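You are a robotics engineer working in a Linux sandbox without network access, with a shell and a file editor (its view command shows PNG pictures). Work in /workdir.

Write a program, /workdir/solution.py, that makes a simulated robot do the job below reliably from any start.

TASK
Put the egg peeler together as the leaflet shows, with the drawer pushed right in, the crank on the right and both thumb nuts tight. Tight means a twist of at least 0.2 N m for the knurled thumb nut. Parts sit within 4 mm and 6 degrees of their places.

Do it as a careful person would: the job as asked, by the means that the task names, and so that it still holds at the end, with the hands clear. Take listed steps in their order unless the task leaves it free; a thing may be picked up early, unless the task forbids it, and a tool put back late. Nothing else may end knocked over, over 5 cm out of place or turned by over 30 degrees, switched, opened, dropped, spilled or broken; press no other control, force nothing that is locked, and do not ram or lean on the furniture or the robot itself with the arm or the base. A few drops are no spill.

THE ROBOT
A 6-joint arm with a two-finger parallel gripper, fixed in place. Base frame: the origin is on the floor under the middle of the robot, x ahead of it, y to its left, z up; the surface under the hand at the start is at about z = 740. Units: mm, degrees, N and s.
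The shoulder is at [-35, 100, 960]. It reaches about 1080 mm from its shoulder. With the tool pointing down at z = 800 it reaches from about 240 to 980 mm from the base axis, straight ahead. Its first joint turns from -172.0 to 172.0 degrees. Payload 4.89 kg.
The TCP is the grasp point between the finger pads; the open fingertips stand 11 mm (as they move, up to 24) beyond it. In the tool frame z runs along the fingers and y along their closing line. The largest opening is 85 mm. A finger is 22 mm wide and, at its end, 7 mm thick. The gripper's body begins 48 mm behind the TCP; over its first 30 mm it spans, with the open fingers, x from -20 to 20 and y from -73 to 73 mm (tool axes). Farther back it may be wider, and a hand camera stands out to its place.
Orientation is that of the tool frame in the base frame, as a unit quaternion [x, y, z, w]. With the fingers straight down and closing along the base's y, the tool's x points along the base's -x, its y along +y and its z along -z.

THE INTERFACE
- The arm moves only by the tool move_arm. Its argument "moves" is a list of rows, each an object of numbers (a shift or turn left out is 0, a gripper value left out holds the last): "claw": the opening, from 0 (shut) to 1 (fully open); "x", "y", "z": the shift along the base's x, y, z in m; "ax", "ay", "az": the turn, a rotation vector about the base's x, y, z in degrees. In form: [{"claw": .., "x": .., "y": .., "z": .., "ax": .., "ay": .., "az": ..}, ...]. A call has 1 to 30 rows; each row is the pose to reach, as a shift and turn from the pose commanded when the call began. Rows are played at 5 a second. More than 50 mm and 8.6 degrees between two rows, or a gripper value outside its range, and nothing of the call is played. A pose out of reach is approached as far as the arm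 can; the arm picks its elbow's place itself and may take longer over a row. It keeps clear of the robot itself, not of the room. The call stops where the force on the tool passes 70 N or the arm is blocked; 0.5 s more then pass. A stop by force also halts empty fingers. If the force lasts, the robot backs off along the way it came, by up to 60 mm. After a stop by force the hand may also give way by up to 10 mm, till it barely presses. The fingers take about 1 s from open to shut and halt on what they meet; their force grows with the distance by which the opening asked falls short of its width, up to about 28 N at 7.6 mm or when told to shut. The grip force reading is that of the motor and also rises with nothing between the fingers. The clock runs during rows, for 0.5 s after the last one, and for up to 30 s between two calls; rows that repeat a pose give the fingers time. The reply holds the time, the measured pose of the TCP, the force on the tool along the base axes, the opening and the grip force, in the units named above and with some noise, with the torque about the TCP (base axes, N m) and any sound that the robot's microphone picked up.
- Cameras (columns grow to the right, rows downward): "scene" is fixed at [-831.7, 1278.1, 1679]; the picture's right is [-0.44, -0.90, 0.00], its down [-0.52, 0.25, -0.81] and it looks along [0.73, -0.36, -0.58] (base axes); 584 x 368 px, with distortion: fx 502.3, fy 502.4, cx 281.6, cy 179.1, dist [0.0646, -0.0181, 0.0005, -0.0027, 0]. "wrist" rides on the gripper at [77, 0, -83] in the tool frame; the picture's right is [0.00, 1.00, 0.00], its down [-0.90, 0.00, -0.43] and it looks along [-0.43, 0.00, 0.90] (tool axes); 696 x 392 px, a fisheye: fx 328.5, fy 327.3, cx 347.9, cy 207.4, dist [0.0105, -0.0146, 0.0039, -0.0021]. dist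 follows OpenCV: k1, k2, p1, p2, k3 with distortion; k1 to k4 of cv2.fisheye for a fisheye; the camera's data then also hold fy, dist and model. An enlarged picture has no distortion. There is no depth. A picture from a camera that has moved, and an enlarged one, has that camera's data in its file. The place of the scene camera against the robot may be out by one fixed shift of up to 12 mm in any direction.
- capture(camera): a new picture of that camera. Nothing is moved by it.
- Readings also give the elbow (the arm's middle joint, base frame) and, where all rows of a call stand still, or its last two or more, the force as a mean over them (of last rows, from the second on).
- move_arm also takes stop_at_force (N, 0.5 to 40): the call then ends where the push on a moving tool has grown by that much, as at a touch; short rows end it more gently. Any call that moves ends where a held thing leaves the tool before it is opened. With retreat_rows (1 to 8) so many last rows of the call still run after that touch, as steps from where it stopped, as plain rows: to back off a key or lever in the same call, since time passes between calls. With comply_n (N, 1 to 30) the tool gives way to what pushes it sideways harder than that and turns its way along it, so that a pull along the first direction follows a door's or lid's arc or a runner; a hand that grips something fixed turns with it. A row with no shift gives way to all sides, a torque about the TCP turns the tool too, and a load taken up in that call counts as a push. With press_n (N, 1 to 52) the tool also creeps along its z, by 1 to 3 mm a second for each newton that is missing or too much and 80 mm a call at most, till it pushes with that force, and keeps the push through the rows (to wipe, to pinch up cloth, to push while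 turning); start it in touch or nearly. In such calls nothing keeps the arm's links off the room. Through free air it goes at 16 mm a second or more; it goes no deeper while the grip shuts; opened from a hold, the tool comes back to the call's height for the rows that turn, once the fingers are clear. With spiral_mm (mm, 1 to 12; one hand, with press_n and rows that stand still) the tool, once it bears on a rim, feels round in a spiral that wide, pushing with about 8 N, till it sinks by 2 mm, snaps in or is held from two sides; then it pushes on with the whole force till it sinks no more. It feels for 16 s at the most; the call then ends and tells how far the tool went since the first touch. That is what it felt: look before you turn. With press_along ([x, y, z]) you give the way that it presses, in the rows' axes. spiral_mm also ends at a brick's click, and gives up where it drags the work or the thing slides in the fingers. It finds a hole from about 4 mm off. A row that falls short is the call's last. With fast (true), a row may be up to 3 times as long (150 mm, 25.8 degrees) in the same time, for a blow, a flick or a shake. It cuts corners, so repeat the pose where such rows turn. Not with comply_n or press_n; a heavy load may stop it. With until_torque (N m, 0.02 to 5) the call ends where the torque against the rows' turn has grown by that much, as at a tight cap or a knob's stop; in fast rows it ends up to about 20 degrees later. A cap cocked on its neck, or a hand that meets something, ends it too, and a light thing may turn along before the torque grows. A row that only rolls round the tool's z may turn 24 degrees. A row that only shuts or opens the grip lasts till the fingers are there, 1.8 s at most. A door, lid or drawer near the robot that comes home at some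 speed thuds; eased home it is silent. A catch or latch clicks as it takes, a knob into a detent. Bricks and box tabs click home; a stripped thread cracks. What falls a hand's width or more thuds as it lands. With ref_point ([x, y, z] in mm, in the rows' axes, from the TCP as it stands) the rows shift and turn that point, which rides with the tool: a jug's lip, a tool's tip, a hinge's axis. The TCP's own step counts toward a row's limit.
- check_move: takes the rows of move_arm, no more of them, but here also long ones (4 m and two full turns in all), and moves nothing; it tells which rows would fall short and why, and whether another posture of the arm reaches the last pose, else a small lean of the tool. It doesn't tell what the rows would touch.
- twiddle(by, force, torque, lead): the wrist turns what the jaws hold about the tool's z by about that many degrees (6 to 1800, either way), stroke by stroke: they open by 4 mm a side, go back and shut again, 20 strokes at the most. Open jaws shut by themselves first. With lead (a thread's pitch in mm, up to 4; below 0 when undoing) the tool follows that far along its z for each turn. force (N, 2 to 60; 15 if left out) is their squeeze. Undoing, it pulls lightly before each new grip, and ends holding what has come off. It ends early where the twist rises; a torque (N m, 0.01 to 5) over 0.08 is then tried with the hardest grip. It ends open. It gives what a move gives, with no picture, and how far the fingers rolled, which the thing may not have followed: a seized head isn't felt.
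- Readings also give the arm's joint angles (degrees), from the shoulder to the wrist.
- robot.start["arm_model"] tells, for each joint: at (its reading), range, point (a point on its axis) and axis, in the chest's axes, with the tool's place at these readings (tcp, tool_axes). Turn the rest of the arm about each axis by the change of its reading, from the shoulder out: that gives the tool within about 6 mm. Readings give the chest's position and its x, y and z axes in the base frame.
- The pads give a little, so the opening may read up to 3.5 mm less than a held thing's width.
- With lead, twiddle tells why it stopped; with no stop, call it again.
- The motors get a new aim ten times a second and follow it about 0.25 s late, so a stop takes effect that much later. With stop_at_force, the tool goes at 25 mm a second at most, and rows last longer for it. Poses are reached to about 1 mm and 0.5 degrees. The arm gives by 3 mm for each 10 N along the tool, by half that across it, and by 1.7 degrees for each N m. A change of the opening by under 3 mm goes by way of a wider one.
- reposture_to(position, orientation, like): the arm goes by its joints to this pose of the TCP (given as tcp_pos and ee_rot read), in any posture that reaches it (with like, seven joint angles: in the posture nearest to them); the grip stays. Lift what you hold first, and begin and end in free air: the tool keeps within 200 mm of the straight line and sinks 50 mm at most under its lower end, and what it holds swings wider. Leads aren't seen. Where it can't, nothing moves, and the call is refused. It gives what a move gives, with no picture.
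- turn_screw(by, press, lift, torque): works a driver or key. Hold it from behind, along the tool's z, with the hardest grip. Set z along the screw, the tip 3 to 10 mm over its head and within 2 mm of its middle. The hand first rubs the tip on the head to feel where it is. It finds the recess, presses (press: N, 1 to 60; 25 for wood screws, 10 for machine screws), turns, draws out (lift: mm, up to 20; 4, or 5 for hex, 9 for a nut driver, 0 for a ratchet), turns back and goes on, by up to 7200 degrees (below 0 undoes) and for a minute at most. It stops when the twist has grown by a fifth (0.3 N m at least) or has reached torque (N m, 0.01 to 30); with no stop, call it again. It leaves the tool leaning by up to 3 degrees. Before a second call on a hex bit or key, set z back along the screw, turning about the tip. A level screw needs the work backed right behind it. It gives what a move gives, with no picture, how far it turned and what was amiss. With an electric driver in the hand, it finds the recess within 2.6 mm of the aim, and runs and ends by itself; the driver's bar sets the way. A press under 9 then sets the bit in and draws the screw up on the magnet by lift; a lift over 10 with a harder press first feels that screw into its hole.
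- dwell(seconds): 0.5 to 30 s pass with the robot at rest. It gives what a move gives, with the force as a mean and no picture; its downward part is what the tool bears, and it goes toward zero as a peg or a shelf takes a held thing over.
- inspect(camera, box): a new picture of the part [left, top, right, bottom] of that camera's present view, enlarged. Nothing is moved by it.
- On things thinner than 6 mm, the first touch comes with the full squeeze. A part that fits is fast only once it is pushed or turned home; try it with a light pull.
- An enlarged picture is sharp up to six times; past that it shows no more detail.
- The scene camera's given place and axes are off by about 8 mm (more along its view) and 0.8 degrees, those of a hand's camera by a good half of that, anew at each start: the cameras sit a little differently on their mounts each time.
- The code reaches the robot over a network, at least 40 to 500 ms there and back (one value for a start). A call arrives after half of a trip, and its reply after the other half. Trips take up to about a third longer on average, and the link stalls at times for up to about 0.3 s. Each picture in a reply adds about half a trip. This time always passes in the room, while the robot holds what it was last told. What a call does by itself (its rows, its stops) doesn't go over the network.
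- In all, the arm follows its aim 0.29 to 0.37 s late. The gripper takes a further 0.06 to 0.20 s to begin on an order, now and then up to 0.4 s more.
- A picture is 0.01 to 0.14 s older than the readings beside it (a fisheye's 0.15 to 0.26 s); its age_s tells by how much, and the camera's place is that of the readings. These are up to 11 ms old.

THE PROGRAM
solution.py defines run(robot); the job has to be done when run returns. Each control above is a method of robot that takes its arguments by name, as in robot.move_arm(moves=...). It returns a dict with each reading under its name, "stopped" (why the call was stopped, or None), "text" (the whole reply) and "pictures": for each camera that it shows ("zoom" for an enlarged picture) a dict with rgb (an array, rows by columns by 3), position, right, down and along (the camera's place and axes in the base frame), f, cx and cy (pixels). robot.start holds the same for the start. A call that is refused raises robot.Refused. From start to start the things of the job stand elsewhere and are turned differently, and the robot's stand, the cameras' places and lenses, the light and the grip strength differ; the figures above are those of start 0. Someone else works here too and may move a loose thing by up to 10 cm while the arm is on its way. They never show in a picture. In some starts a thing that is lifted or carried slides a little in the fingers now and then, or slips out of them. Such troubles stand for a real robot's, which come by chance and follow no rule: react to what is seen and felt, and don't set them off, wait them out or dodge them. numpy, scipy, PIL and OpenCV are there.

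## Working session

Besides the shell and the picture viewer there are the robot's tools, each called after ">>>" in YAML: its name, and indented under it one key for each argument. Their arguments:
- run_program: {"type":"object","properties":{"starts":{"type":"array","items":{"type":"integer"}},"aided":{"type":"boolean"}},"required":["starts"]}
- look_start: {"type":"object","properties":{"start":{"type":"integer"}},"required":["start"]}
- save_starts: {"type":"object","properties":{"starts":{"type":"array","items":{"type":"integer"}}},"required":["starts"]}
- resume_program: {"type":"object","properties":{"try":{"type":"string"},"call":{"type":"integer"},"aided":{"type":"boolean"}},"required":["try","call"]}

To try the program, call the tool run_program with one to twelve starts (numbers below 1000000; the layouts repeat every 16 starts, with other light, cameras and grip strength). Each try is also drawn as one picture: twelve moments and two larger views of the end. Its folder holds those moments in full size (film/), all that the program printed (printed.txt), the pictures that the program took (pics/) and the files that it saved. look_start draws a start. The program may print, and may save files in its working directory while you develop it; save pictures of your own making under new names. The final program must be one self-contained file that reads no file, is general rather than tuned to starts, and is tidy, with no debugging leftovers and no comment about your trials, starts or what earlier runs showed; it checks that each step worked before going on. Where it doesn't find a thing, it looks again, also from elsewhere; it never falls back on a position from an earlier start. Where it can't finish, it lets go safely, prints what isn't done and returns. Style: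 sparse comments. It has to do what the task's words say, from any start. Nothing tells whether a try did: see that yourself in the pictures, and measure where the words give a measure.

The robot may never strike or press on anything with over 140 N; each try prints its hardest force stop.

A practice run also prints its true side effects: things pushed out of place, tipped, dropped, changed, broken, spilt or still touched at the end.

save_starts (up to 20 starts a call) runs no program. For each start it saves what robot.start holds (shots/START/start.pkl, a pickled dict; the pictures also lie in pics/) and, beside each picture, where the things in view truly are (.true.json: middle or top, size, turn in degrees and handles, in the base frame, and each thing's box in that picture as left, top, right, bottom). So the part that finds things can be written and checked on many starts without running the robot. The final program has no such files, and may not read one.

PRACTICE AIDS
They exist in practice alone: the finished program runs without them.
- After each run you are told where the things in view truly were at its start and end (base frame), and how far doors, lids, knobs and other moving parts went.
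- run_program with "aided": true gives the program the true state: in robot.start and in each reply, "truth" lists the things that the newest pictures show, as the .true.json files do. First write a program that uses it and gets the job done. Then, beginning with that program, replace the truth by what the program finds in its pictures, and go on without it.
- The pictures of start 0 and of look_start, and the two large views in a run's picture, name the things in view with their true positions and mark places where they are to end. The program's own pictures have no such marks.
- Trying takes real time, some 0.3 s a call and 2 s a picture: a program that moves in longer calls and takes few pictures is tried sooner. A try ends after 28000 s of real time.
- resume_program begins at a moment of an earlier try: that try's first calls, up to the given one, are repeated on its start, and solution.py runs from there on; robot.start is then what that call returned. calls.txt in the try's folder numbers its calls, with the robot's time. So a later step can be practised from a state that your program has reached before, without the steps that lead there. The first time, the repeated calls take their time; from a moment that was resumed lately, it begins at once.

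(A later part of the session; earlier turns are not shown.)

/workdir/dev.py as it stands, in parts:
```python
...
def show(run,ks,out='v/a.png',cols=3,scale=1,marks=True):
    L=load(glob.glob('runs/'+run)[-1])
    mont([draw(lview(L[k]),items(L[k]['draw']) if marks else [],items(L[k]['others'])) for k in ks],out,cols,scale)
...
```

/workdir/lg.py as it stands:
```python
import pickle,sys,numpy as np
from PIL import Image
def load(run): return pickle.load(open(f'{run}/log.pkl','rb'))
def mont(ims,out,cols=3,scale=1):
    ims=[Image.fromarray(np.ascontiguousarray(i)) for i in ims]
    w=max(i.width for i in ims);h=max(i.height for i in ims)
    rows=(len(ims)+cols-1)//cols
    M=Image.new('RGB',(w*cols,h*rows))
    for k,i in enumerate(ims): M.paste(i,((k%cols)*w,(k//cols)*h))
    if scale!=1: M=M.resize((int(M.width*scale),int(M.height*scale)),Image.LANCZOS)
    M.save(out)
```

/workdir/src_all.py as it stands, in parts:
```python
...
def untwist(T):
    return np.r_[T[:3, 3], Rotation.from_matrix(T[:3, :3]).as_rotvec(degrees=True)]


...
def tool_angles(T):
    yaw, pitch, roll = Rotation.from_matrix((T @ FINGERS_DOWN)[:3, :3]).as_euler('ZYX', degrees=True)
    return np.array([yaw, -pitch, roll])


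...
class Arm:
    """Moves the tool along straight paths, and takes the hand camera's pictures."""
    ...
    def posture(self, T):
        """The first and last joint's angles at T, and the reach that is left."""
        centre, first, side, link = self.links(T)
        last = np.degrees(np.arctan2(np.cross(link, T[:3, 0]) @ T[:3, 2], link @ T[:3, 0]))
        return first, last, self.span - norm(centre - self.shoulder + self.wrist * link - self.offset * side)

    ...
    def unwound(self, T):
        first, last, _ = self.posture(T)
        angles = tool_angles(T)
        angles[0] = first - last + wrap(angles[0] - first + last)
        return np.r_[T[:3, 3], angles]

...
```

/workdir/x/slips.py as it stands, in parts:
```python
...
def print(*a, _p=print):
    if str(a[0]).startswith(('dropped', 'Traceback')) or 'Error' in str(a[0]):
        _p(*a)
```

>>> run_program:
  starts: [110,111,112,113,114,115,116,121]

```text
start 110: the program ran to its end; ended at 1289 s after 428 calls; force stops 0; side effects: none; picture: runs/026_start110/film.png
truly, at the start (base frame, mm): egg peeler frame middle [331.0, 700.0, 817.0], turned -47.0 degrees; shell drawer middle [168.0, 562.0, 757.0], turned -50.0 degrees; rubber roller middle [63.0, 818.0, 761.0], turned 62.0 degrees; rubber roller middle [119.0, 787.0, 761.0], turned 62.0 degrees; feed spiral with crank middle [-55.0, 898.0, 752.0], turned 33.0 degrees; bearing bar middle [558.0, 758.0, 748.0], turned -137.0 degrees; bearing bar middle [307.0, 398.0, 748.0], turned 131.0 degrees; copper spray pipe middle [493.0, 349.0, 790.0], turned 45.0 degrees; water funnel middle [366.0, 360.0, 773.0], turned -146.0 degrees; splash guard middle [558.0, 284.0, 783.0], turned 45.0 degrees; knurled thumb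 nut middle [415.0, 478.0, 747.0], turned 66.0 degrees; knurled thumb nut middle [386.0, 524.0, 747.0], turned -172.0 degrees; drying stand middle [525.0, 317.0, 752.0], turned -45.0 degrees; funnel block middle [516.0, 516.0, 750.0], turned -45.0 degrees
truly, at the end (base frame, mm): egg peeler frame middle [330.0, 700.0, 817.0], turned -47.0 degrees; shell drawer middle [321.0, 693.0, 765.0], turned -47.0 degrees; rubber roller middle [342.0, 711.0, 825.0], turned 133.0 degrees; rubber roller middle [318.0, 688.0, 825.0], turned 133.0 degrees; feed spiral with crank middle [373.0, 704.0, 833.0], turned -47.0 degrees; bearing bar middle [407.0, 617.0, 873.0], turned -47.0 degrees; bearing bar middle [254.0, 781.0, 873.0], turned 133.0 degrees; copper spray pipe middle [331.0, 699.0, 909.0], turned 133.0 degrees; water funnel middle [331.0, 699.0, 971.0], turned -118.0 degrees; splash guard middle [301.0, 672.0, 873.0], turned 133.0 degrees; knurled thumb nut middle [214.0, 744.0, 888.0], turned 31.0 degrees; knurled thumb nut middle [366.0, 580.0, 888.0], turned 157.0 degrees
front roller: the rubber roller does not sit in its place
left bar: the fingers missed the bearing bar
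The egg peeler is put together.

start 111: the program ran to its end; ended at 1067 s after 340 calls; force stops 0; side effects: none; picture: runs/026_start111/film.png
truly, at the start (base frame, mm): egg peeler frame middle [361.0, 650.0, 817.0], turned 119.0 degrees; shell drawer middle [114.0, 543.0, 757.0], turned -49.0 degrees; rubber roller middle [18.0, 767.0, 761.0], turned 33.0 degrees; rubber roller middle [200.0, 758.0, 755.0], turned -137.0 degrees; feed spiral with crank middle [-82.0, 864.0, 752.0], turned 57.0 degrees; bearing bar middle [264.0, 390.0, 748.0], turned -117.0 degrees; bearing bar middle [367.0, 291.0, 748.0], turned 143.0 degrees; copper spray pipe middle [558.0, 404.0, 790.0], turned 47.0 degrees; water funnel middle [576.0, 685.0, 773.0], turned 81.0 degrees; splash guard middle [624.0, 341.0, 783.0], turned 47.0 degrees; knurled thumb nut middle [305.0, 458.0, 747.0], turned -85.0 degrees; knurled thumb nut middle [455.0, 394.0, 747.0], turned -20.0 degrees; roller rest middle [36.0, 740.0, 749.0], turned -57.0 degrees
truly, at the end (base frame, mm): egg peeler frame middle [315.0, 667.0, 817.0], turned 60.0 degrees; shell drawer middle [325.0, 662.0, 765.0], turned 60.0 degrees; rubber roller middle [329.0, 659.0, 825.0], turned 60.0 degrees; rubber roller middle [301.0, 674.0, 825.0], turned -120.0 degrees; feed spiral with crank middle [298.0, 706.0, 833.0], turned 60.0 degrees; bearing bar middle [372.0, 764.0, 873.0], turned -120.0 degrees; bearing bar middle [259.0, 571.0, 873.0], turned 60.0 degrees; copper spray pipe middle [315.0, 668.0, 910.0], turned 60.0 degrees; water funnel middle [315.0, 668.0, 971.0], turned 96.0 degrees; splash guard middle [350.0, 647.0, 873.0], turned 60.0 degrees; knurled thumb nut middle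 [306.0, 542.0, 888.0], turned -95.0 degrees; knurled thumb nut middle [419.0, 736.0, 888.0], turned 1.0 degrees
right nut: the fingers missed the thumb nut
The egg peeler is put together.

start 112: the program ran to its end; ended at 1011 s after 317 calls; force stops 0; side effects: none; picture: runs/026_start112/film.png
truly, at the start (base frame, mm): egg peeler frame middle [332.0, 825.0, 817.0], turned -172.0 degrees; shell drawer middle [149.0, 631.0, 757.0], turned -71.0 degrees; rubber roller middle [-31.0, 820.0, 761.0], turned 47.0 degrees; rubber roller middle [16.0, 776.0, 761.0], turned 47.0 degrees; feed spiral with crank middle [-72.0, 925.0, 752.0], turned 44.0 degrees; bearing bar middle [273.0, 522.0, 748.0], turned -50.0 degrees; bearing bar middle [307.0, 456.0, 748.0], turned 107.0 degrees; copper spray pipe middle [432.0, 404.0, 790.0], turned 57.0 degrees; water funnel middle [578.0, 619.0, 773.0], turned 8.0 degrees; splash guard middle [510.0, 355.0, 783.0], turned 57.0 degrees; knurled thumb nut middle [368.0, 620.0, 747.0], turned 16.0 degrees; knurled thumb nut middle [369.0, 522.0, 747.0], turned -46.0 degrees; drying stand middle [470.0, 380.0, 752.0], turned -33.0 degrees
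truly, at the end (base frame, mm): egg peeler frame middle [262.0, 784.0, 817.0], turned -52.0 degrees; shell drawer middle [254.0, 777.0, 765.0], turned -52.0 degrees; rubber roller middle [275.0, 793.0, 825.0], turned 128.0 degrees; rubber roller middle [249.0, 772.0, 825.0], turned 128.0 degrees; feed spiral with crank middle [304.0, 786.0, 833.0], turned -52.0 degrees; bearing bar middle [193.0, 871.0, 873.0], turned -52.0 degrees; bearing bar middle [332.0, 696.0, 873.0], turned 128.0 degrees; copper spray pipe middle [263.0, 783.0, 909.0], turned 128.0 degrees; water funnel middle [263.0, 783.0, 971.0], turned 31.0 degrees; splash guard middle [230.0, 759.0, 873.0], turned 128.0 degrees; knurled thumb nut middle [288.0, 662.0, 888.0], turned -19.0 degrees; knurled thumb nut middle [150.0, 838.0, 888.0], turned -74.0 degrees
The egg peeler is put together.

start 113: the program ran to its end; ended at 374 s after 155 calls; force stops 0; side effects: ep spiral is still touched; picture: runs/026_start113/film.png
truly, at the start (base frame, mm): egg peeler frame middle [427.0, 731.0, 817.0], turned 104.0 degrees; shell drawer middle [288.0, 546.0, 757.0], turned -33.0 degrees; rubber roller middle [124.0, 780.0, 761.0], turned 44.0 degrees; rubber roller middle [168.0, 734.0, 761.0], turned 44.0 degrees; feed spiral with crank middle [19.0, 872.0, 752.0], turned 45.0 degrees; bearing bar middle [364.0, 417.0, 748.0], turned -46.0 degrees; bearing bar middle [443.0, 423.0, 748.0], turned -47.0 degrees; copper spray pipe middle [521.0, 370.0, 790.0], turned 62.0 degrees; water funnel middle [659.0, 685.0, 773.0], turned 140.0 degrees; splash guard middle [602.0, 326.0, 783.0], turned 62.0 degrees; knurled thumb nut middle [431.0, 486.0, 747.0], turned -26.0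 degrees; knurled thumb nut middle [512.0, 508.0, 747.0], turned -164.0 degrees; drying stand middle [561.0, 349.0, 752.0], turned -28.0 degrees; funnel block middle [552.0, 551.0, 750.0], turned -45.0 degrees
truly, at the end (base frame, mm): egg peeler frame middle [395.0, 745.0, 817.0], turned 22.0 degrees; shell drawer middle [400.0, 735.0, 765.0], turned 22.0 degrees; rubber roller middle [390.0, 760.0, 825.0], turned 22.0 degrees; rubber roller middle [401.0, 730.0, 825.0], turned 22.0 degrees; feed spiral with crank middle [22.0, 822.0, 922.0], turned 45.0 degrees; bearing bar middle [364.0, 417.0, 748.0], turned -46.0 degrees; bearing bar middle [443.0, 423.0, 748.0], turned -47.0 degrees; copper spray pipe middle [521.0, 370.0, 790.0], turned 62.0 degrees; water funnel middle [659.0, 685.0, 773.0], turned 140.0 degrees; splash guard middle [602.0, 326.0, 783.0], turned 62.0 degrees; knurled thumb nut middle [431.0, 486.0, 747.0], turned -26.0 degrees; knurled thumb nut middle [512.0, 508.0, 747.0], turned -164.0 degrees; roller rest middle [146.0, 757.0, 749.0], turned -46.0 degrees
feed spiral: a pose is out of reach
feed spiral: a pose is out of reach
feed spiral: a pose is out of reach
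feed spiral: a pose is out of reach
feed spiral: a pose is out of reach
feed spiral: a pose is out of reach
feed spiral: a pose is out of reach
a pose is out of reach
a pose is out of reach
a pose is out of reach
Not done: feed spiral, left bar, right bar, left nut, right nut, splash guard, spray pipe, funnel

start 114: the program ran to its end; ended at 1253 s after 393 calls; force stops 0; side effects: none; picture: runs/026_start114/film.png
truly, at the start (base frame, mm): egg peeler frame middle [338.0, 764.0, 817.0], turned -104.0 degrees; shell drawer middle [109.0, 663.0, 757.0], turned 136.0 degrees; rubber roller middle [46.0, 937.0, 761.0], turned 50.0 degrees; rubber roller middle [94.0, 895.0, 761.0], turned 50.0 degrees; feed spiral with crank middle [-129.0, 946.0, 752.0], turned 64.0 degrees; bearing bar middle [266.0, 463.0, 748.0], turned -162.0 degrees; bearing bar middle [631.0, 365.0, 748.0], turned -78.0 degrees; copper spray pipe middle [424.0, 452.0, 790.0], turned 45.0 degrees; water funnel middle [453.0, 589.0, 778.0], turned -21.0 degrees; splash guard middle [489.0, 387.0, 783.0], turned 45.0 degrees; knurled thumb nut middle [283.0, 544.0, 747.0], turned 68.0 degrees; knurled thumb nut middle [366.0, 577.0, 747.0], turned -70.0 degrees; drying stand middle [456.0, 421.0, 752.0], turned -45.0 degrees; funnel block middle [453.0, 589.0, 750.0], turned -21.0 degrees
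truly, at the end (base frame, mm): egg peeler frame middle [289.0, 765.0, 817.0], turned -59.0 degrees; shell drawer middle [280.0, 759.0, 765.0], turned -59.0 degrees; rubber roller middle [303.0, 775.0, 825.0], turned 121.0 degrees; rubber roller middle [275.0, 756.0, 825.0], turned 121.0 degrees; feed spiral with crank middle [336.0, 765.0, 833.0], turned -59.0 degrees; bearing bar middle [347.0, 668.0, 873.0], turned 121.0 degrees; bearing bar middle [232.0, 861.0, 873.0], turned -59.0 degrees; copper spray pipe middle [290.0, 765.0, 909.0], turned 121.0 degrees; water funnel middle [290.0, 765.0, 971.0], turned -5.0 degrees; splash guard middle [255.0, 744.0, 873.0], turned 121.0 degrees; knurled thumb nut middle [299.0, 641.0, 888.0], turned 13.0 degrees; knurled thumb nut middle [184.0, 833.0, 888.0], turned -108.0 degrees
drawer: the shell drawer does not go in
left nut: the fingers missed the thumb nut
The egg peeler is put together.

start 115: the program ran to its end; ended at 1306 s after 418 calls; force stops 0; side effects: none; picture: runs/026_start115/film.png
truly, at the start (base frame, mm): egg peeler frame middle [406.0, 815.0, 817.0], turned -44.0 degrees; shell drawer middle [230.0, 594.0, 757.0], turned -39.0 degrees; rubber roller middle [68.0, 828.0, 761.0], turned 72.0 degrees; rubber roller middle [313.0, 700.0, 755.0], turned 132.0 degrees; feed spiral with crank middle [-29.0, 930.0, 752.0], turned 38.0 degrees; bearing bar middle [348.0, 468.0, 748.0], turned 129.0 degrees; bearing bar middle [394.0, 388.0, 748.0], turned -31.0 degrees; copper spray pipe middle [583.0, 472.0, 790.0], turned 47.0 degrees; water funnel middle [592.0, 809.0, 773.0], turned 142.0 degrees; splash guard middle [651.0, 409.0, 783.0], turned 47.0 degrees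; knurled thumb nut middle [509.0, 672.0, 747.0], turned 21.0 degrees; knurled thumb nut middle [426.0, 533.0, 747.0], turned -36.0 degrees
truly, at the end (base frame, mm): egg peeler frame middle [327.0, 759.0, 817.0], turned -30.0 degrees; shell drawer middle [322.0, 750.0, 765.0], turned -30.0 degrees; rubber roller middle [320.0, 746.0, 825.0], turned 150.0 degrees; rubber roller middle [334.0, 774.0, 825.0], turned 150.0 degrees; feed spiral with crank middle [365.0, 777.0, 833.0], turned -30.0 degrees; bearing bar middle [230.0, 815.0, 873.0], turned 150.0 degrees; bearing bar middle [425.0, 704.0, 873.0], turned -30.0 degrees; copper spray pipe middle [328.0, 760.0, 909.0], turned 150.0 degrees; water funnel middle [328.0, 760.0, 971.0], turned 158.0 degrees; splash guard middle [309.0, 724.0, 873.0], turned 150.0 degrees; knurled thumb nut middle [398.0, 656.0, 888.0], turned -22.0 degrees; knurled thumb nut middle [203.0, 767.0, 888.0], turned -45.0 degrees
drawer: it slipped out of the fingers
left bar: the fingers missed the bearing bar
The egg peeler is put together.

start 116: the program ran to its end; ended at 1313 s after 414 calls; force stops 0; side effects: none; picture: runs/026_start116/film.png
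truly, at the start (base frame, mm): egg peeler frame middle [748.0, 383.0, 817.0], turned 48.0 degrees; shell drawer middle [527.0, 450.0, 757.0], turned -90.0 degrees; rubber roller middle [575.0, 742.0, 761.0], turned -9.0 degrees; rubber roller middle [565.0, 678.0, 761.0], turned -9.0 degrees; feed spiral with crank middle [579.0, 857.0, 752.0], turned 0.0 degrees; bearing bar middle [426.0, 409.0, 748.0], turned -4.0 degrees; bearing bar middle [499.0, 169.0, 748.0], turned -76.0 degrees; copper spray pipe middle [704.0, 85.0, 790.0], turned 7.0 degrees; water funnel middle [777.0, 191.0, 778.0], turned -103.0 degrees; splash guard middle [715.0, -6.0, 783.0], turned 7.0 degrees; knurled thumb nut middle [605.0, 214.0, 747.0], turned -18.0 degrees; knurled thumb nut middle [657.0, 174.0, 747.0], turned 84.0 degrees; drying stand middle [710.0, 40.0, 752.0], turned -83.0 degrees; funnel block middle [777.0, 191.0, 750.0], turned -103.0 degrees
truly, at the end (base frame, mm): egg peeler frame middle [748.0, 407.0, 817.0], turned -49.0 degrees; shell drawer middle [739.0, 401.0, 765.0], turned -49.0 degrees; rubber roller middle [761.0, 418.0, 825.0], turned -49.0 degrees; rubber roller middle [735.0, 396.0, 825.0], turned -49.0 degrees; feed spiral with crank middle [794.0, 416.0, 833.0], turned -49.0 degrees; bearing bar middle [822.0, 323.0, 873.0], turned -49.0 degrees; bearing bar middle [675.0, 491.0, 873.0], turned -49.0 degrees; copper spray pipe middle [748.0, 407.0, 909.0], turned 131.0 degrees; water funnel middle [748.0, 407.0, 971.0], turned -107.0 degrees; splash guard middle [717.0, 382.0, 873.0], turned -49.0 degrees; knurled thumb nut middle [779.0, 287.0, 888.0], turned -15.0 degrees; knurled thumb nut middle [633.0, 456.0, 888.0], turned 108.0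 degrees
right nut: it slipped out of the fingers
The egg peeler is put together.

start 121: the program ran to its end; ended at 1412 s after 450 calls; force stops 0; side effects: none; picture: runs/026_start121/film.png
truly, at the start (base frame, mm): egg peeler frame middle [315.0, 767.0, 817.0], turned -58.0 degrees; shell drawer middle [178.0, 632.0, 757.0], turned -51.0 degrees; rubber roller middle [64.0, 884.0, 761.0], turned 51.0 degrees; rubber roller middle [114.0, 844.0, 761.0], turned 51.0 degrees; feed spiral with crank middle [-57.0, 949.0, 752.0], turned 62.0 degrees; bearing bar middle [340.0, 447.0, 748.0], turned -40.0 degrees; bearing bar middle [411.0, 416.0, 748.0], turned -52.0 degrees; copper spray pipe middle [559.0, 477.0, 790.0], turned 42.0 degrees; water funnel middle [452.0, 639.0, 773.0], turned -26.0 degrees; splash guard middle [621.0, 409.0, 783.0], turned 42.0 degrees; knurled thumb nut middle [353.0, 544.0, 747.0], turned -125.0 degrees; knurled thumb nut middle [416.0, 532.0, 747.0], turned -80.0 degrees
truly, at the end (base frame, mm): egg peeler frame middle [306.0, 766.0, 817.0], turned -29.0 degrees; shell drawer middle [301.0, 756.0, 765.0], turned -29.0 degrees; rubber roller middle [314.0, 781.0, 825.0], turned 151.0 degrees; rubber roller middle [298.0, 751.0, 825.0], turned 151.0 degrees; feed spiral with crank middle [344.0, 785.0, 833.0], turned -29.0 degrees; bearing bar middle [405.0, 712.0, 873.0], turned -29.0 degrees; bearing bar middle [208.0, 819.0, 873.0], turned -29.0 degrees; copper spray pipe middle [307.0, 766.0, 909.0], turned 151.0 degrees; water funnel middle [307.0, 766.0, 971.0], turned -114.0 degrees; splash guard middle [288.0, 730.0, 873.0], turned 151.0 degrees; knurled thumb nut middle [378.0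, 664.0, 888.0], turned -135.0 degrees; knurled thumb nut middle [181.0, 771.0, 888.0], turned -86.0 degrees
drawer: a pose is out of reach
drawer: a pose is out of reach
drawer: a pose is out of reach
The egg peeler is put together.
```

```bash
cd /workdir; for d in $(ls -d runs/026*); do echo == $d; grep -E "SOUND thud|TROUBLE|CRASH|seek close|slide" $d/log.txt | cut -c1-150; done
```

```text
== runs/026_start110
  82  193.9 TROUBLE the rubber roller does not sit in its place 
 118  290.7 seek close rubber roller <0.89 n802> 0.57 [315.92 691.98 825.48] [0.67 0.62 0.41] #10
 199  494.8 TROUBLE the fingers missed the bearing bar 
== runs/026_start111
 215  651.3 TROUBLE the fingers missed the thumb nut 
== runs/026_start112
== runs/026_start113
 137  316.4 TROUBLE a pose is out of reach 
 139  324.1 TROUBLE a pose is out of reach 
 141  331.2 TROUBLE a pose is out of reach 
 143  337.2 TROUBLE a pose is out of reach 
 145  344.6 TROUBLE a pose is out of reach 
 147  349.4 TROUBLE a pose is out of reach 
 149  355.5 TROUBLE a pose is out of reach 
== runs/026_start114
  68  175.2 TROUBLE the shell drawer does not go in 
 246  606.1 TROUBLE the fingers missed the thumb nut 
== runs/026_start115
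  77  215.9 TROUBLE it slipped out of the fingers 
 113  313.8 seek close shell drawer <0.80 n1273> 0.45 [230.92 593.43 763.94] [ 0. -0.  1.] #3
 207  564.6 TROUBLE the fingers missed the bearing bar 
== runs/026_start116
 232  677.6 TROUBLE it slipped out of the fingers 
 268  771.4 seek close thumb nut <0.76 n481> 0.35 [616.8  142.22 747.94] [-0.02 -0.01 -1.  ] #36
 293  863.2 seek close thumb nut <0.78 n475> 0.31 [674.65 214.27 752.42] [-0.04 -1.    0.01] #42
 318  953.7 seek close thumb nut <0.85 n402> 0.35 [673.11 224.98 747.63] [-0.02  0.02  1.  ] #48
== runs/026_start121
  40  106.0 TROUBLE a pose is out of reach 
  88  233.3 TROUBLE a pose is out of reach 
 135  359.4 TROUBLE a pose is out of reach 
```

```bash
cd /workdir; f() { grep -v "also\|seek wide\|loose" runs/026_start$1/log.txt | sed -n "$2" | cut -c1-190; echo; }; f 113 '/STEP feed/,+16p'; f 121 '1,22p'; f 114 '/take shell/,/TROUBLE/p' | head -32
```

```text
 129  293.3 STEP feed spiral
 129  293.3 take feed spiral 0.66 0 [45.49  0.03 -3.97] [21.56  0.   -2.  ]
 131  302.5 spot feed spiral <0.56 n433> [ 0.86  1.12 -0.    1.05 -0.   -0.37] #15
 133  307.2 descend None [-0.1  -0.45 -0.18  0.21 -0.03 -0.06] [-0.1 -0.2  0. ]
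 134  309.1 grip 29.20 29.60 32.90 [-0.1  -0.22  0.03]
 135  311.6 lifted 29.20 [-0.03  0.01 -1.42] [-0.01  0.    0.02]
 137  316.4 held feed spiral <0.53 n331> [-0.05  0.34  0.03  0.02 -0.   -0.01] SLID <0.66 n325> [ 2.25  0.04 -0.92 -6.06 -3.32  0.08] #16
 137  316.4 frame <0.76 n541> [-0.27  0.01  0.   -0.   -0.    0.05] #17
 137  316.4 TROUBLE a pose is out of reach 
 139  324.1 held feed spiral <0.67 n329> [ 0.    0.18  0.7  -0.   -0.18 -0.21] #18
 139  324.1 TROUBLE a pose is out of reach 
 141  331.2 held feed spiral <0.66 n330> [-0.04  0.03  0.27  0.02 -0.16 -0.04] #19
 141  331.2 TROUBLE a pose is out of reach 
 143  337.2 held feed spiral <0.67 n330> [-0.04 -0.    0.05  0.02 -0.04 -0.01] #20
 143  337.2 TROUBLE a pose is out of reach 
 145  344.6 held feed spiral <0.66 n331> [-0.02  0.    0.05  0.01  0.01 -0.  ] #21
 145  344.6 TROUBLE a pose is out of reach 

  31   55.2 calibrate <0.78 n9320>
  31   55.2 STEP drawer
  31   55.2 plan 7.89 [1, -1, -1, -1, 1, 1, 1, 1, 1, 1, 1, 1, 1, 1, 1, 1, 1] ['shell drawer']
  31   55.2 aside shell drawer 3.93 -20 24.50 19.96 20.00 [0. 0. 1.] [571.73 674.21 739.38]
  33   88.4 spot shell drawer <0.88 n285> [ 0.05 -0.29 -0.   -0.    0.   -0.07] #0
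  35   93.4 descend None [-0.4  -0.17 -0.28 -0.14  0.01  0.08] [ 0.9  0.1 -0.4]
  36   95.2 grip 24.60 24.50 27.40 [-0.14  0.05  0.29]
  37   97.8 lifted 24.60 [ 0.19 -0.18 -1.31] [-0.05  0.06 -0.01]
  40  106.0 held shell drawer <0.76 n121> [-0.31 -0.07  0.35  0.02  0.7  -0.08] #1
  40  106.0 TROUBLE a pose is out of reach 
  43  113.7 held shell drawer <0.75 n121> [-0.14  0.03 -0.04 -0.19  0.01  0.03] #2
  47  124.7 sunk False [ 0.18 -0.37 14.85] [-0.01  0.32 -0.15] [ 0.33  0.26 -0.91] [-0.01 -0.01  0.03]
  48  127.5 sunk False [ 0.28 -0.77  8.55] [-0.01  0.32 -0.15] [ 0.18 -0.31 -0.63] [-0.01 -0.01  0.02]
  49  130.2 sunk False [-0.12  0.03  1.85] [-0.01  0.32 -0.15] [ 0.54 -0.35 -0.77] [ 0.02 -0.01  0.01]
  50  132.1 sunk False [-0.14 -0.09 -0.2 ] [ 0.08 -0.16 -0.08] [-0.36  0.37  2.17] [0.06 0.26 0.03]
  79  182.5 follow <0.84 n2606> [-0.02 -0.13  0.   -0.   -0.   -0.02]
  79  182.5 STEP drawer
  79  182.5 plan 7.83 [1, -1, -1, -1, 1, 1, 1, 1, 1, 1, 1, 1, 1, 1, 1, 1, 1] ['shell drawer']
  79  182.5 aside shell drawer 3.93 -20 24.50 19.94 20.00 [0. 0. 1.] [571.73 674.21 739.38]
  81  215.6 spot shell drawer <0.87 n297> [-0.54 -0.65 -0.   -0.    0.    0.04] #3
  83  220.7 descend None [ 0.29 -0.2  -0.5   0.04 -0.06  0.06] [ 0.3 -0.7  0.1]
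  84  222.5 grip 24.60 24.50 27.70 [-0.03 -0.02  0.23]

  43  119.6 take shell drawer 0.25 0 [-45.07  -0.02  -0.01] [120.83   0.     0.  ]
  46  128.4 spot shell drawer <0.86 n296> [-0.48 -0.58 -0.   -0.    0.    1.14] #0
  48  133.8 descend None [-0.27  0.05 -0.14  0.1  -0.06  0.12] [ 0.3  0.  -0.1]
  49  135.7 grip 24.80 24.50 23.70 [-0.06 -0.08  0.23]
  50  138.3 lifted 24.80 [-0.06  0.17 -1.24] [ 0.04 -0.03  0.02]
  52  144.9 held shell drawer <0.72 n115> [-0.02 -0.16  0.31  0.05  1.45 -0.06] #1
  52  144.9 frame <0.75 n30> [ 0.02 -0.52 -0.   -0.   -0.    0.04] #2
  55  152.0 drawer in -62 True [  -0.6  -125.28   11.33    0.28   -0.06    0.15] [ 0.3  0.1 -1.7]
  58  155.9 held shell drawer <0.69 n114> [ 0.24 -0.13 -0.38 -0.14  0.54  0.03] #3
  58  155.9 frame <0.79 n35> [ 0.12 -0.76 -0.   -0.   -0.    0.07] #4
  61  163.0 drawer in -62 True [  -0.4  -125.59   11.96   -0.25    0.09    0.22] [-1.3 -1.9 -1.4]
  64  166.9 held shell drawer <0.68 n116> [ 0.06 -0.07  0.04  0.04  0.26  0.1 ] #5
  64  166.9 frame <0.86 n33> [ 0.11 -0.61 -0.   -0.   -0.    0.01] #6
  67  174.0 drawer in -62 True [  -0.46 -125.48    9.42   -0.49    0.08   -0.29] [-0.8 -0.3 -1.5]
  68  175.2 TROUBLE the shell drawer does not go in 
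 105  251.1 take shell drawer 0.25 0 [-44.    -0.02  -0.04] [120.82   0.     0.  ]
 108  289.3 spot shell drawer <0.88 n296> [-0.03  0.08 -0.   -0.   -0.    0.64] #8
 110  294.6 descend None [ 0.19  0.08  0.12  0.07 -0.07  0.17] [-0.2 -0.5  1.2]
 111  296.6 grip 24.80 24.50 24.20 [-0.01  0.    0.49]
 112  299.2 lifted 24.80 [-0.08 -0.17 -1.32] [ 0.06 -0.06  0.04]
 114  305.9 held shell drawer <0.67 n114> [-0.01 -0.16  0.3   0.03  1.42 -0.03] #9
 114  305.9 frame <0.73 n28> [ 0.17 -0.9  -0.   -0.   -0.    0.07] #10
 117  316.2 drawer in -62 False [  0.07 -62.21  11.54   0.06  -0.15  -0.12] [-0.2  0.  -0.8]
 125  339.5 drawer pushed [-0.01  0.    0.6   0.1   0.15 -0.02] [-1.1 -0.2  0.3]
 131  347.5 confirm shell drawer <0.61 n376> [ 0.23 -0.55 -0.16 -0.46  0.04  0.14] 0.45 #11
 131  347.5   second #12
 131  347.5 STEP front roller
 131  347.5 take rubber roller 0.17 0 [49.66  0.05 -0.  ] [120.82   0.     0.  ]
 133  352.1 spot rubber roller <0.92 n202> [ 0.32  0.49  0.   -0.    0.    0.18] #13
 135  357.5 descend None [-0.09 -0.11  0.04 -0.05  0.16 -0.06] [ 0.1 -0.5  0.1]
 136  359.3 grip 29.10 29.60 24.20 [-0.05  0.31  0.31]
 137  361.9 lifted 29.10 [-0.19 -0.09 -1.75] [0.02 0.01 0.02]
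```

```bash
cd /workdir; cat > t23.py <<'E'
from dev import *
class R: pass
for run,ks,lay in (('026_start113',(16,18),1),('026_start121',(1,2),9)):
    L=load('runs/'+run); r=R(); r.start=pickle.load(open(f'shots/{lay}/start.pkl','rb')); arm=Arm(r)
    for k in ks:
        H=L[k]['view']['hand']; print(H[:3,3],tool_angles(H),arm.posture(H),arm.unwound(H), untwist(L[k]['draw'][0][1]))
show('026_start113',[15,16,18],cols=3,scale=.7)
E
python t23.py; sed -n '135,140p' runs/026_start113/calls.txt
```

```text
[403.1 790.3 952.9] [21.56  0.03 -2.11] (np.float64(58.06564822983188), np.float64(36.519696032473256), np.float64(23.487146203614316)) [403.1  790.3  952.9   21.56   0.03  -2.11] [377.84 779.82 936.49  16.36  -0.13  21.72]
[ 11.3 846.7 939.3] [44.91 -2.93 -8.69] (np.float64(85.5482585763758), np.float64(40.7421082315492), np.float64(8.739745401285518)) [ 11.3  846.7  939.3   44.91  -2.93  -8.69] [ -7.02 825.21 923.7    9.03   3.35  45.28]
[609.4 701.3 957.5] [-44.95 -20.23   0.03] (np.float64(37.835777507033455), np.float64(82.32532267773033), np.float64(9.015908200554918)) [609.4  701.3  957.5  -44.95 -20.23   0.03] [555.65 654.92 922.97   1.06  -0.49 135.12]
[129.  598.5 959.8] [128.43 -19.21  -0.  ] (np.float64(76.6210127962654), np.float64(-50.203804333201525), np.float64(213.10425506483853)) [129.   598.5  959.8  128.43 -19.21  -0.  ] [187.28 638.84 924.99  -0.13   0.17 -51.58]
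135 311.6 s move_arm
136 316.4 s move_arm
137 316.5 s inspect
138 324.1 s move_arm
139 324.1 s inspect
140 331.2 s move_arm
```

View /workdir/v/a.png

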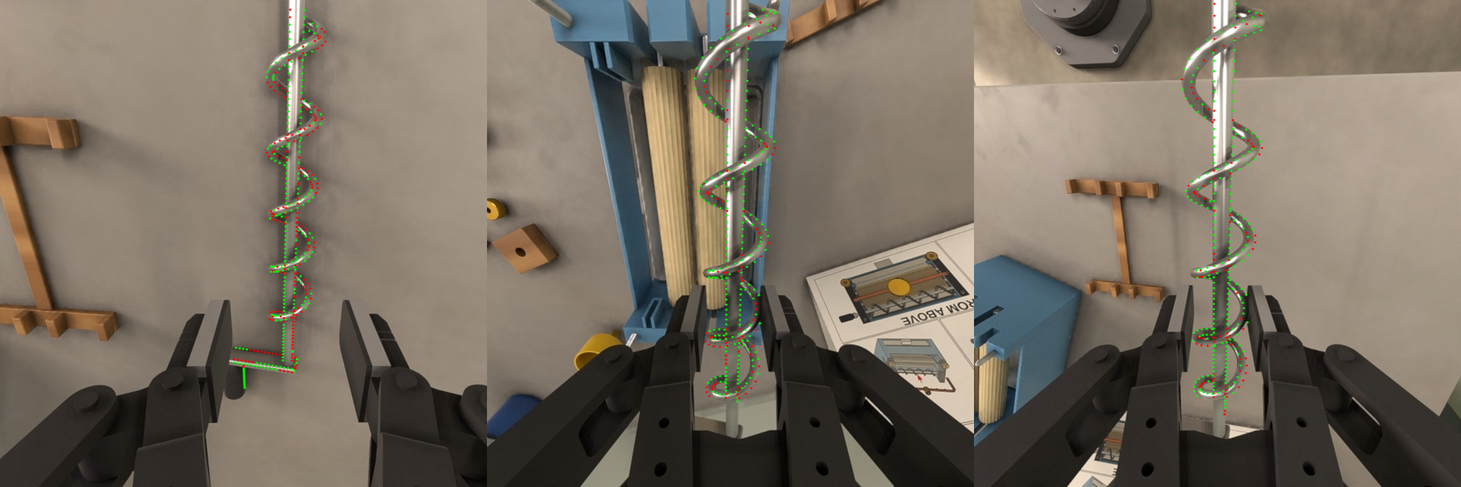

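```bash
cd /workdir; for d in runs/01[5-9]* runs/020* runs/026*; do awk -v d=$d '/held shell drawer/{h=$0} /drawer in/{sub(/.*drawer </,"<",h); n=$0; sub(/.*drawer in/,"",n); print substr(d,6), h, n; exit}' $d/log.txt | sed 's/  */ /g; s/ #[0-9]*//; s/\] \[[^]]*\]$/]/' | cut -c1-150; done
```

```text
015_start64 <0.72 n147> [ 0.1 -0.18 0.06 -0.02 0.29 -0.09] <0.73 n148> [-0.01 -0.19 0.66 -0.08 1.38 -0.02] -62 False [ 0.07 -61.69 11.29 0.09 0.26 -0.
015_start65 <0.57 n140> [-0.19 -0.11 0.7 0.06 -0.27 -0.11] <0.74 n142> [ 0.36 -0.07 3.27 -0.04 0.5 -0.03] -64 False [ 0.37 -63.8 10.73 -0.31 -0.1 -0.2
015_start66 <0.76 n142> [ 0.27 -0.21 -0.13 -0.13 0.58 0.03] <0.71 n139> [ 0.13 -0.1 0.06 0.1 1.62 0.01] -62 False [ -0.36 -61.93 10.81 -0.17 0.1 0.09]
015_start67 <0.76 n153> [ 0.56 -0.11 0.04 0.04 0.36 -0.1 ] <0.76 n153> [ 0.58 -0.11 0. 0.06 0.27 -0.11] -62 False [ -0.26 -61.93 11.16 0.09 0.28 0.17]
015_start68 <0.76 n160> [ 0.21 -0.27 -0.33 -0.19 0. -0.1 ] <0.71 n159> [ 0.04 -0.18 0.63 0.05 2.25 -0. ] -62 False [ -1.37 -61.29 10.38 0.16 -0.01 0.3
015_start70 <0.74 n131> [ 0.56 -0.19 -0.43 -0.24 0.35 -0.07] <0.69 n130> [ 0.16 -0.11 0.92 0.12 3.11 0.02] -62 False [ 0.88 -62.36 10.32 0.09 -0.17 -0
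015_start71 <0.62 n111> [ 0.12 -0.03 0.63 -0.51 0.23 -0.09] <0.62 n114> [-0.32 -0.01 1.41 -0.34 0.3 -0.02] -64 False [ 0.51 -63.13 10.6 -0.04 -0.04 0.
015_start72 <0.42 n124> [-0.05 -0.04 -0.23 -0.11 0.3 -0.06] <0.65 n154> [ 0.57 -0.04 12.31 0.06 0.22 0.03] -62 False [ 0.45 -62.05 11.25 0.17 -0.17 -0
015_start73 f
015_start74 f
015_start75 <0.59 n112> [ 0.77 0.02 -0.01 -0.11 0.75 0.07] <0.61 n110> [ 1.19 -0.06 -0.49 -0.15 1.65 -0.01] -64 False [ -0.99 -63.89 13.1 0.25 0.01 0.
015_start79 <0.74 n144> [ 0.55 0.03 -0.12 0. -0.24 -0.03] <0.75 n144> [ 0.56 0.02 -0.14 0.01 -0.25 -0.02] -62 False [ -0.99 -61.62 11.06 -0.04 0. 0.04
017_start80 <0.73 n107> [0.79 0.07 0.35 0.34 0.9 0.01] -64 False [ -0.5 -64.42 10.94 0.05 -0.09 0.08]
017_start81 <0.79 n149> [ 0.34 0.02 -0.14 0.03 0.12 0.05] -62 False [ -0.31 -62. 11.17 0.04 0.05 0.04]
017_start82 <0.84 n162> [ 0.12 -0.23 -0.15 -0.07 0.11 -0.04] -62 False [ -0.27 -61.8 11.85 0.03 -0.04 0.03]
017_start83 <0.60 n145> [ 1.08 -0.03 -0.1 -0.01 -0.23 0.05] -62 False [ -0.39 -62.07 11.59 0.1 -0.01 -0.1 ]
017_start84 <0.62 n124> [-0.22 -0.13 -0.17 0.09 0.04 -0.16] -64 False [ -0.02 -64.48 11.24 0.04 0.17 0.29]
017_start85 <0.69 n143> [-0.16 -0.18 -0.22 0.2 -0.05 -0.12] -64 False [ 0.48 -64.99 10.38 0.09 0.09 -0.15]
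017_start86 <0.59 n109> [ 0.82 -0.13 -0.46 -0.14 0.16 -0.19] SLID <0.68 n109> [ 1.07 -0.11 0.24 0.22 2.61 0. ] -64 True [ -0.35 -125.57 10.71 -0.08 0.
017_start87 <0.72 n145> [ 0.62 -0.11 0.35 -0.22 -0.06 0. ] -64 False [ 0.49 -63.85 11.12 0.29 -0.07 -0.12]
017_start88 <0.64 n151> [ 0.45 0.05 0.27 0.22 -0.02 -0.11] -64 False [ 0.37 -64.71 10.92 -0.12 -0.23 0.17]
017_start89 <0.74 n121> [ 0.15 -0.24 0.37 0.12 0.61 -0.08] -62 False [ -0.65 -62.36 10.76 -0.02 0.02 -0.07]
017_start90 f
017_start91 <0.61 n133> [ 0.33 -0.1 -0.38 -0.12 -0.17 -0.06] SLID <0.71 n131> [ 0.15 -0.1 0.65 -0.16 1.24 -0.13] -64 False [ -0.53 -64.31 10.86 0.03 -
018_start80 <0.50 n109> [-0.48 0.26 0.97 -0.59 -0.2 -0. ] SLID <0.73 n116> [ 0.83 -0.01 4.61 0.18 1.14 -0.02] -64 False [ 0.19 -64.13 11.04 -0.07 -0.0
018_start85 <0.67 n143> [ 0.13 -0.19 -0.45 0.06 -0.14 -0.11] -62 False [ -0.16 -63.47 10.98 0.39 0.19 -0.44]
018_start86 <0.59 n106> [ 0.85 -0.15 -0.47 -0.11 0.24 -0.18] -62 False [ 0.13 -61.93 10.79 -0.1 -0.15 0.02]
018_start87 <0.74 n144> [ 0.61 -0.12 0.23 -0.1 0.1 -0.02] -64 False [ -0.71 -64.6 10.62 0.02 0.3 0.21]
018_start89 <0.67 n118> [ 0.28 -0.21 0.74 -0.02 0.68 -0.1 ] -62 False [ 0.57 -61.17 11.43 -0.06 -0.07 -0.03]
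018_start90 f
019_start100 <0.80 n138> [0.47 0.2 0.15 0.11 0.12 0.05] -62 False [ -0.44 -62.47 11.55 -0.01 -0.18 0.06]
019_start101 <0.67 n146> [ 0.29 -0.22 -0.1 0.02 -0.25 -0.2 ] -62 False [ 0.29 -62.33 11.55 0.04 0.14 0.21]
019_start102 <0.69 n167> [ 0.49 -0.17 -0.1 -0.2 0.19 -0.09] -62 False [ 0.34 -61.8 10.95 0.13 -0.01 -0.08]
019_start103 <0.67 n169> [ 0.36 -0.13 0.17 -0.14 -0.16 -0.11] -64 False [ 0.43 -64.57 11.26 0.11 -0.05 -0.04]
019_start96 <0.74 n127> [ 0.18 -0.15 -0.25 -0.06 -0.1 -0.1 ] -62 False [ -0.05 -62.27 11.41 0.04 -0.06 0.21]
019_start97 <0.78 n115> [ 0.19 0.17 0.32 -0.14 1.07 0.06] -64 False [ 1.36 -64.04 11.57 -0.07 0.02 -0.07]
019_start98 <0.76 n168> [ 0.63 -0. -0. 0.02 0.68 0.05] -64 False [ 0.64 -63.9 11.41 0.17 -0.02 -0.13]
019_start99 <0.70 n140> [-0.21 -0.13 -0.38 -0.23 0.21 -0.11] -62 False [ -0.77 -61.83 10.56 -0.26 -0.03 0.04]
020_start104 <0.53 n143> [-0.25 -0.07 0.21 -0.08 0.07 -0.13] -62 False [ -0.35 -62.57 12.1 0.01 0.03 0.26]
020_start105 f
020_start106 f
020_start107 <0.58 n118> [-0.08 0.02 0.26 -0.13 -0.06 0. ] -64 False [ 0.04 -63.82 11.16 -0.02 0.02 0.32]
020_start108 <0.66 n137> [ 0.51 -0.04 -0.14 0.43 0.24 -0.02] -64 False [ 0.01 -63.94 11.79 -0.03 0.08 0.02]
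020_start109 <0.74 n136> [ 0.43 -0.14 -0.63 -0.09 0.26 -0.01] -62 False [ 0.93 -62.61 11.41 0.06 0.17 -0.22]
026_start110 <0.36 n123> [-0.74 0.1 -0.38 0.27 0.37 0.1 ] SLID <0.61 n138> [ 0.24 -0.19 6.58 -0.17 -0.22 -0.1 ] -62 False [ 0.11 -63.4 12.69 -0.16 -0.
026_start111 <0.64 n111> [ 0.46 0.03 0.03 -0.13 -0.08 0.05] -64 False [ 0.39 -64.4 12.03 -0.03 -0.1 -0.19]
026_start112 <0.66 n116> [ 0.72 -0.07 -0.14 0.12 -0.07 -0.13] -64 False [ 0.34 -66.83 10.58 0.01 -0.19 0.01]
026_start113 <0.60 n135> [ 0.66 0.02 -0.19 -0.01 -0.02 0.03] -64 False [ 0.08 -63.18 12.22 0.12 -0.18 -0.02]
026_start114 <0.72 n115> [-0.02 -0.16 0.31 0.05 1.45 -0.06] -62 True [ -0.6 -125.28 11.33 0.28 -0.06 0.15]
026_start115 <0.59 n123> [ 0.17 -0.03 0.03 0.26 -0.06 0. ] -64 False [ 0.78 -63.96 11.38 -0.07 -0.1 0.06]
026_start116 <0.58 n132> [-0.37 -0.06 0.73 -0.61 -0.3 0.04] SLID <0.72 n138> [ 0.33 -0.28 3.43 -0.25 -0.27 -0.03] -62 False [ 0.54 -63.05 11.56 -0.11 
026_start121 <0.72 n112> [-0.06 -0.14 0.13 0.07 0.53 -0.07] -62 False [ -0.14 -61.89 11.07 -0.04 -0.09 -0.18]
```

```bash
cd /workdir; f() { grep -v "also\|seek wide\|loose" runs/026_start$1/log.txt | sed -n "$2" | cut -c1-190; echo; }; f 110 '/STEP front roller/,/STEP back roller/p' | head -32; for s in 110 111 114 115; do grep -B3 "fingers missed" runs/026_start$s/log.txt | cut -c1-150; done
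```

```text
  56  141.6 STEP front roller
  56  141.6 take rubber roller 0.16 0 [61.94  0.03 -0.  ] [132.92   0.01   0.02]
  58  145.2 spot rubber roller <0.90 n210> [ 0.04  0.62 -0.    0.    0.   -0.14] #5
  60  150.6 descend None [-3.77 -2.03 -1.18  0.47 -0.09  0.21] [ 0.4 -0.3  0.9]
  61  152.6 grip 29.00 29.60 39.40 [-0.54  0.59  0.73]
  62  155.2 lifted 29.00 [-0.01 -0.36 -2.03] [ 0.01 -0.01 -0.02]
  64  159.5 held rubber roller <0.95 n124> [-0.46  0.06  0.08  0.   -0.01 -0.03] #6
  64  159.5 frame <0.89 n340> [-0.02 -0.13  0.   -0.    0.    0.11] #7
  67  165.2 sunk False [-2.28 -0.26 48.3 ] [-0.15 -0.4  -0.03] [-0.13 -0.96 -0.01] [ 0.05 -0.01 -0.01]
  68  168.1 sunk False [-1.68  0.14 42.5 ] [-0.15 -0.4  -0.03] [-0.38 -0.98 -0.04] [ 0.02 -0.04 -0.  ]
  69  170.7 sunk False [-0.88  0.35 37.7 ] [-0.15 -0.4   0.08] [ 0.1  -0.93 -0.08] [-0.02 -0.04 -0.03]
  70  173.2 sunk False [-1.04  0.56 26.8 ] [-0.3  -0.34 -0.03] [3.14 1.39 2.58] [ 0.1  -0.05  0.04]
  71  175.3 circled 1.30 True [ 0.04 -0.6  24.01]
  72  176.7 sunk True [ 0.34 -1.1  22.31] [-0.1  -0.25  0.08] [ 2.6  2.8 -3.1] [ 0.1  -0.11 -0.16]
  73  178.8 circled 2.00 True [-1.3   0.77 21.02]
  74  180.3 sunk True [-2.23  1.68 19.91] [-0.14 -0.15 -0.03] [ 2.3  0.7 -1.7] [ 0.05 -0.12  0.02]
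  75  182.8 circled 2.70 True [-3.57  2.85 19.33]
  76  185.4 sunk False [-3.47  2.75  5.33] [-0.23  0.06 -0.03] [-0.16 -0.71 -0.05] [ 0.02  0.01 -0.  ]
  82  193.9 confirm rubber roller <0.96 n386> [-4.4   0.25  0.91 -0.   -0.22  0.  ] 4.50 #8
  82  193.9   second #9
  82  193.9 TROUBLE the rubber roller does not sit in its place 
 109  240.5 follow <0.84 n2563> [-0.14 -0.1   0.   -0.    0.    0.04]
 118  290.7 seek close rubber roller <0.89 n802> 0.57 [315.92 691.98 825.48] [0.67 0.62 0.41] #10
 118  290.7 STEP front roller
 118  290.7 take rubber roller 0.31 0 [132.95  -0.24   0.  ] [132.96   0.01   0.02]
 120  323.8 spot rubber roller <0.96 n207> [ 0.01  0.19 -0.    0.   -0.   -0.  ] #14
 122  328.9 descend None [-0.72  0.86 -1.04 -0.22  0.1  -0.13] [-0.5 -0.7 -0.6]
 123  331.0 grip 29.80 29.60 39.60 [0.65 1.62 0.34]
 124  333.6 lifted 29.80 [ 1.6   1.91 -3.45] [ 0.07 -0.03 -0.05]
 126  335.4 held rubber roller <0.92 n123> [ 0.16  0.09  0.59  0.   -0.25  0.04] #15
 126  335.4 frame <0.90 n352> [-0.1  -0.15 -0.   -0.    0.    0.09] #16
 129  341.2 sunk False [-0.4   0.22 48.14] [-0.22 -0.06  0.08] [1.1  0.02 0.4 ] [ 0.01 -0.01 -0.02]
 196  487.5 spot bearing bar <0.98 n181> [ 0.78  0.01  0.    0.   -0.    0.02] #29
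 198  492.8 descend None [ 1.58 -0.4  -0.93  0.22  0.26 -0.1 ] [ 0.  -0.5  0.2]
 199  494.8 grip 0.00 18 29.10 [0.1  0.29 0.03]
 199  494.8 TROUBLE the fingers missed the bearing bar 
 212  643.8 spot thumb nut <0.96 n105> [-0.02  0.54  0.   -0.   -0.   -0.  ] #35
 214  649.2 descend None [-0.76  0.38 -0.47  0.35  0.    0.11] [0.1 0.5 0.1]
 215  651.3 grip 0.00 24.60 20.60 [ 0.19 -0.16 -0.09]
 215  651.3 TROUBLE the fingers missed the thumb nut 
 243  599.0 spot thumb nut <0.97 n105> [ 0.53  0.04  0.    0.   -0.    0.  ] #38
 245  604.1 descend None [-0.47 -0.    0.46  0.04 -0.1  -0.28] [ 0.1  0.2 -0.1]
 246  606.1 grip 0.00 24.60 18.90 [-0.07  0.09 -0.1 ]
 246  606.1 TROUBLE the fingers missed the thumb nut 
 204  557.6 spot bearing bar <0.93 n180> [ 0.32  0.51  0.    0.   -0.    0.05] #27
 206  562.8 descend None [-0.47 -0.43 -0.13 -0.12 -0.05  0.16] [0.  0.4 1.1]
 207  564.6 grip 0.00 18 25.60 [-0.1  -0.03 -0.07]
 207  564.6 TROUBLE the fingers missed the bearing bar 
```

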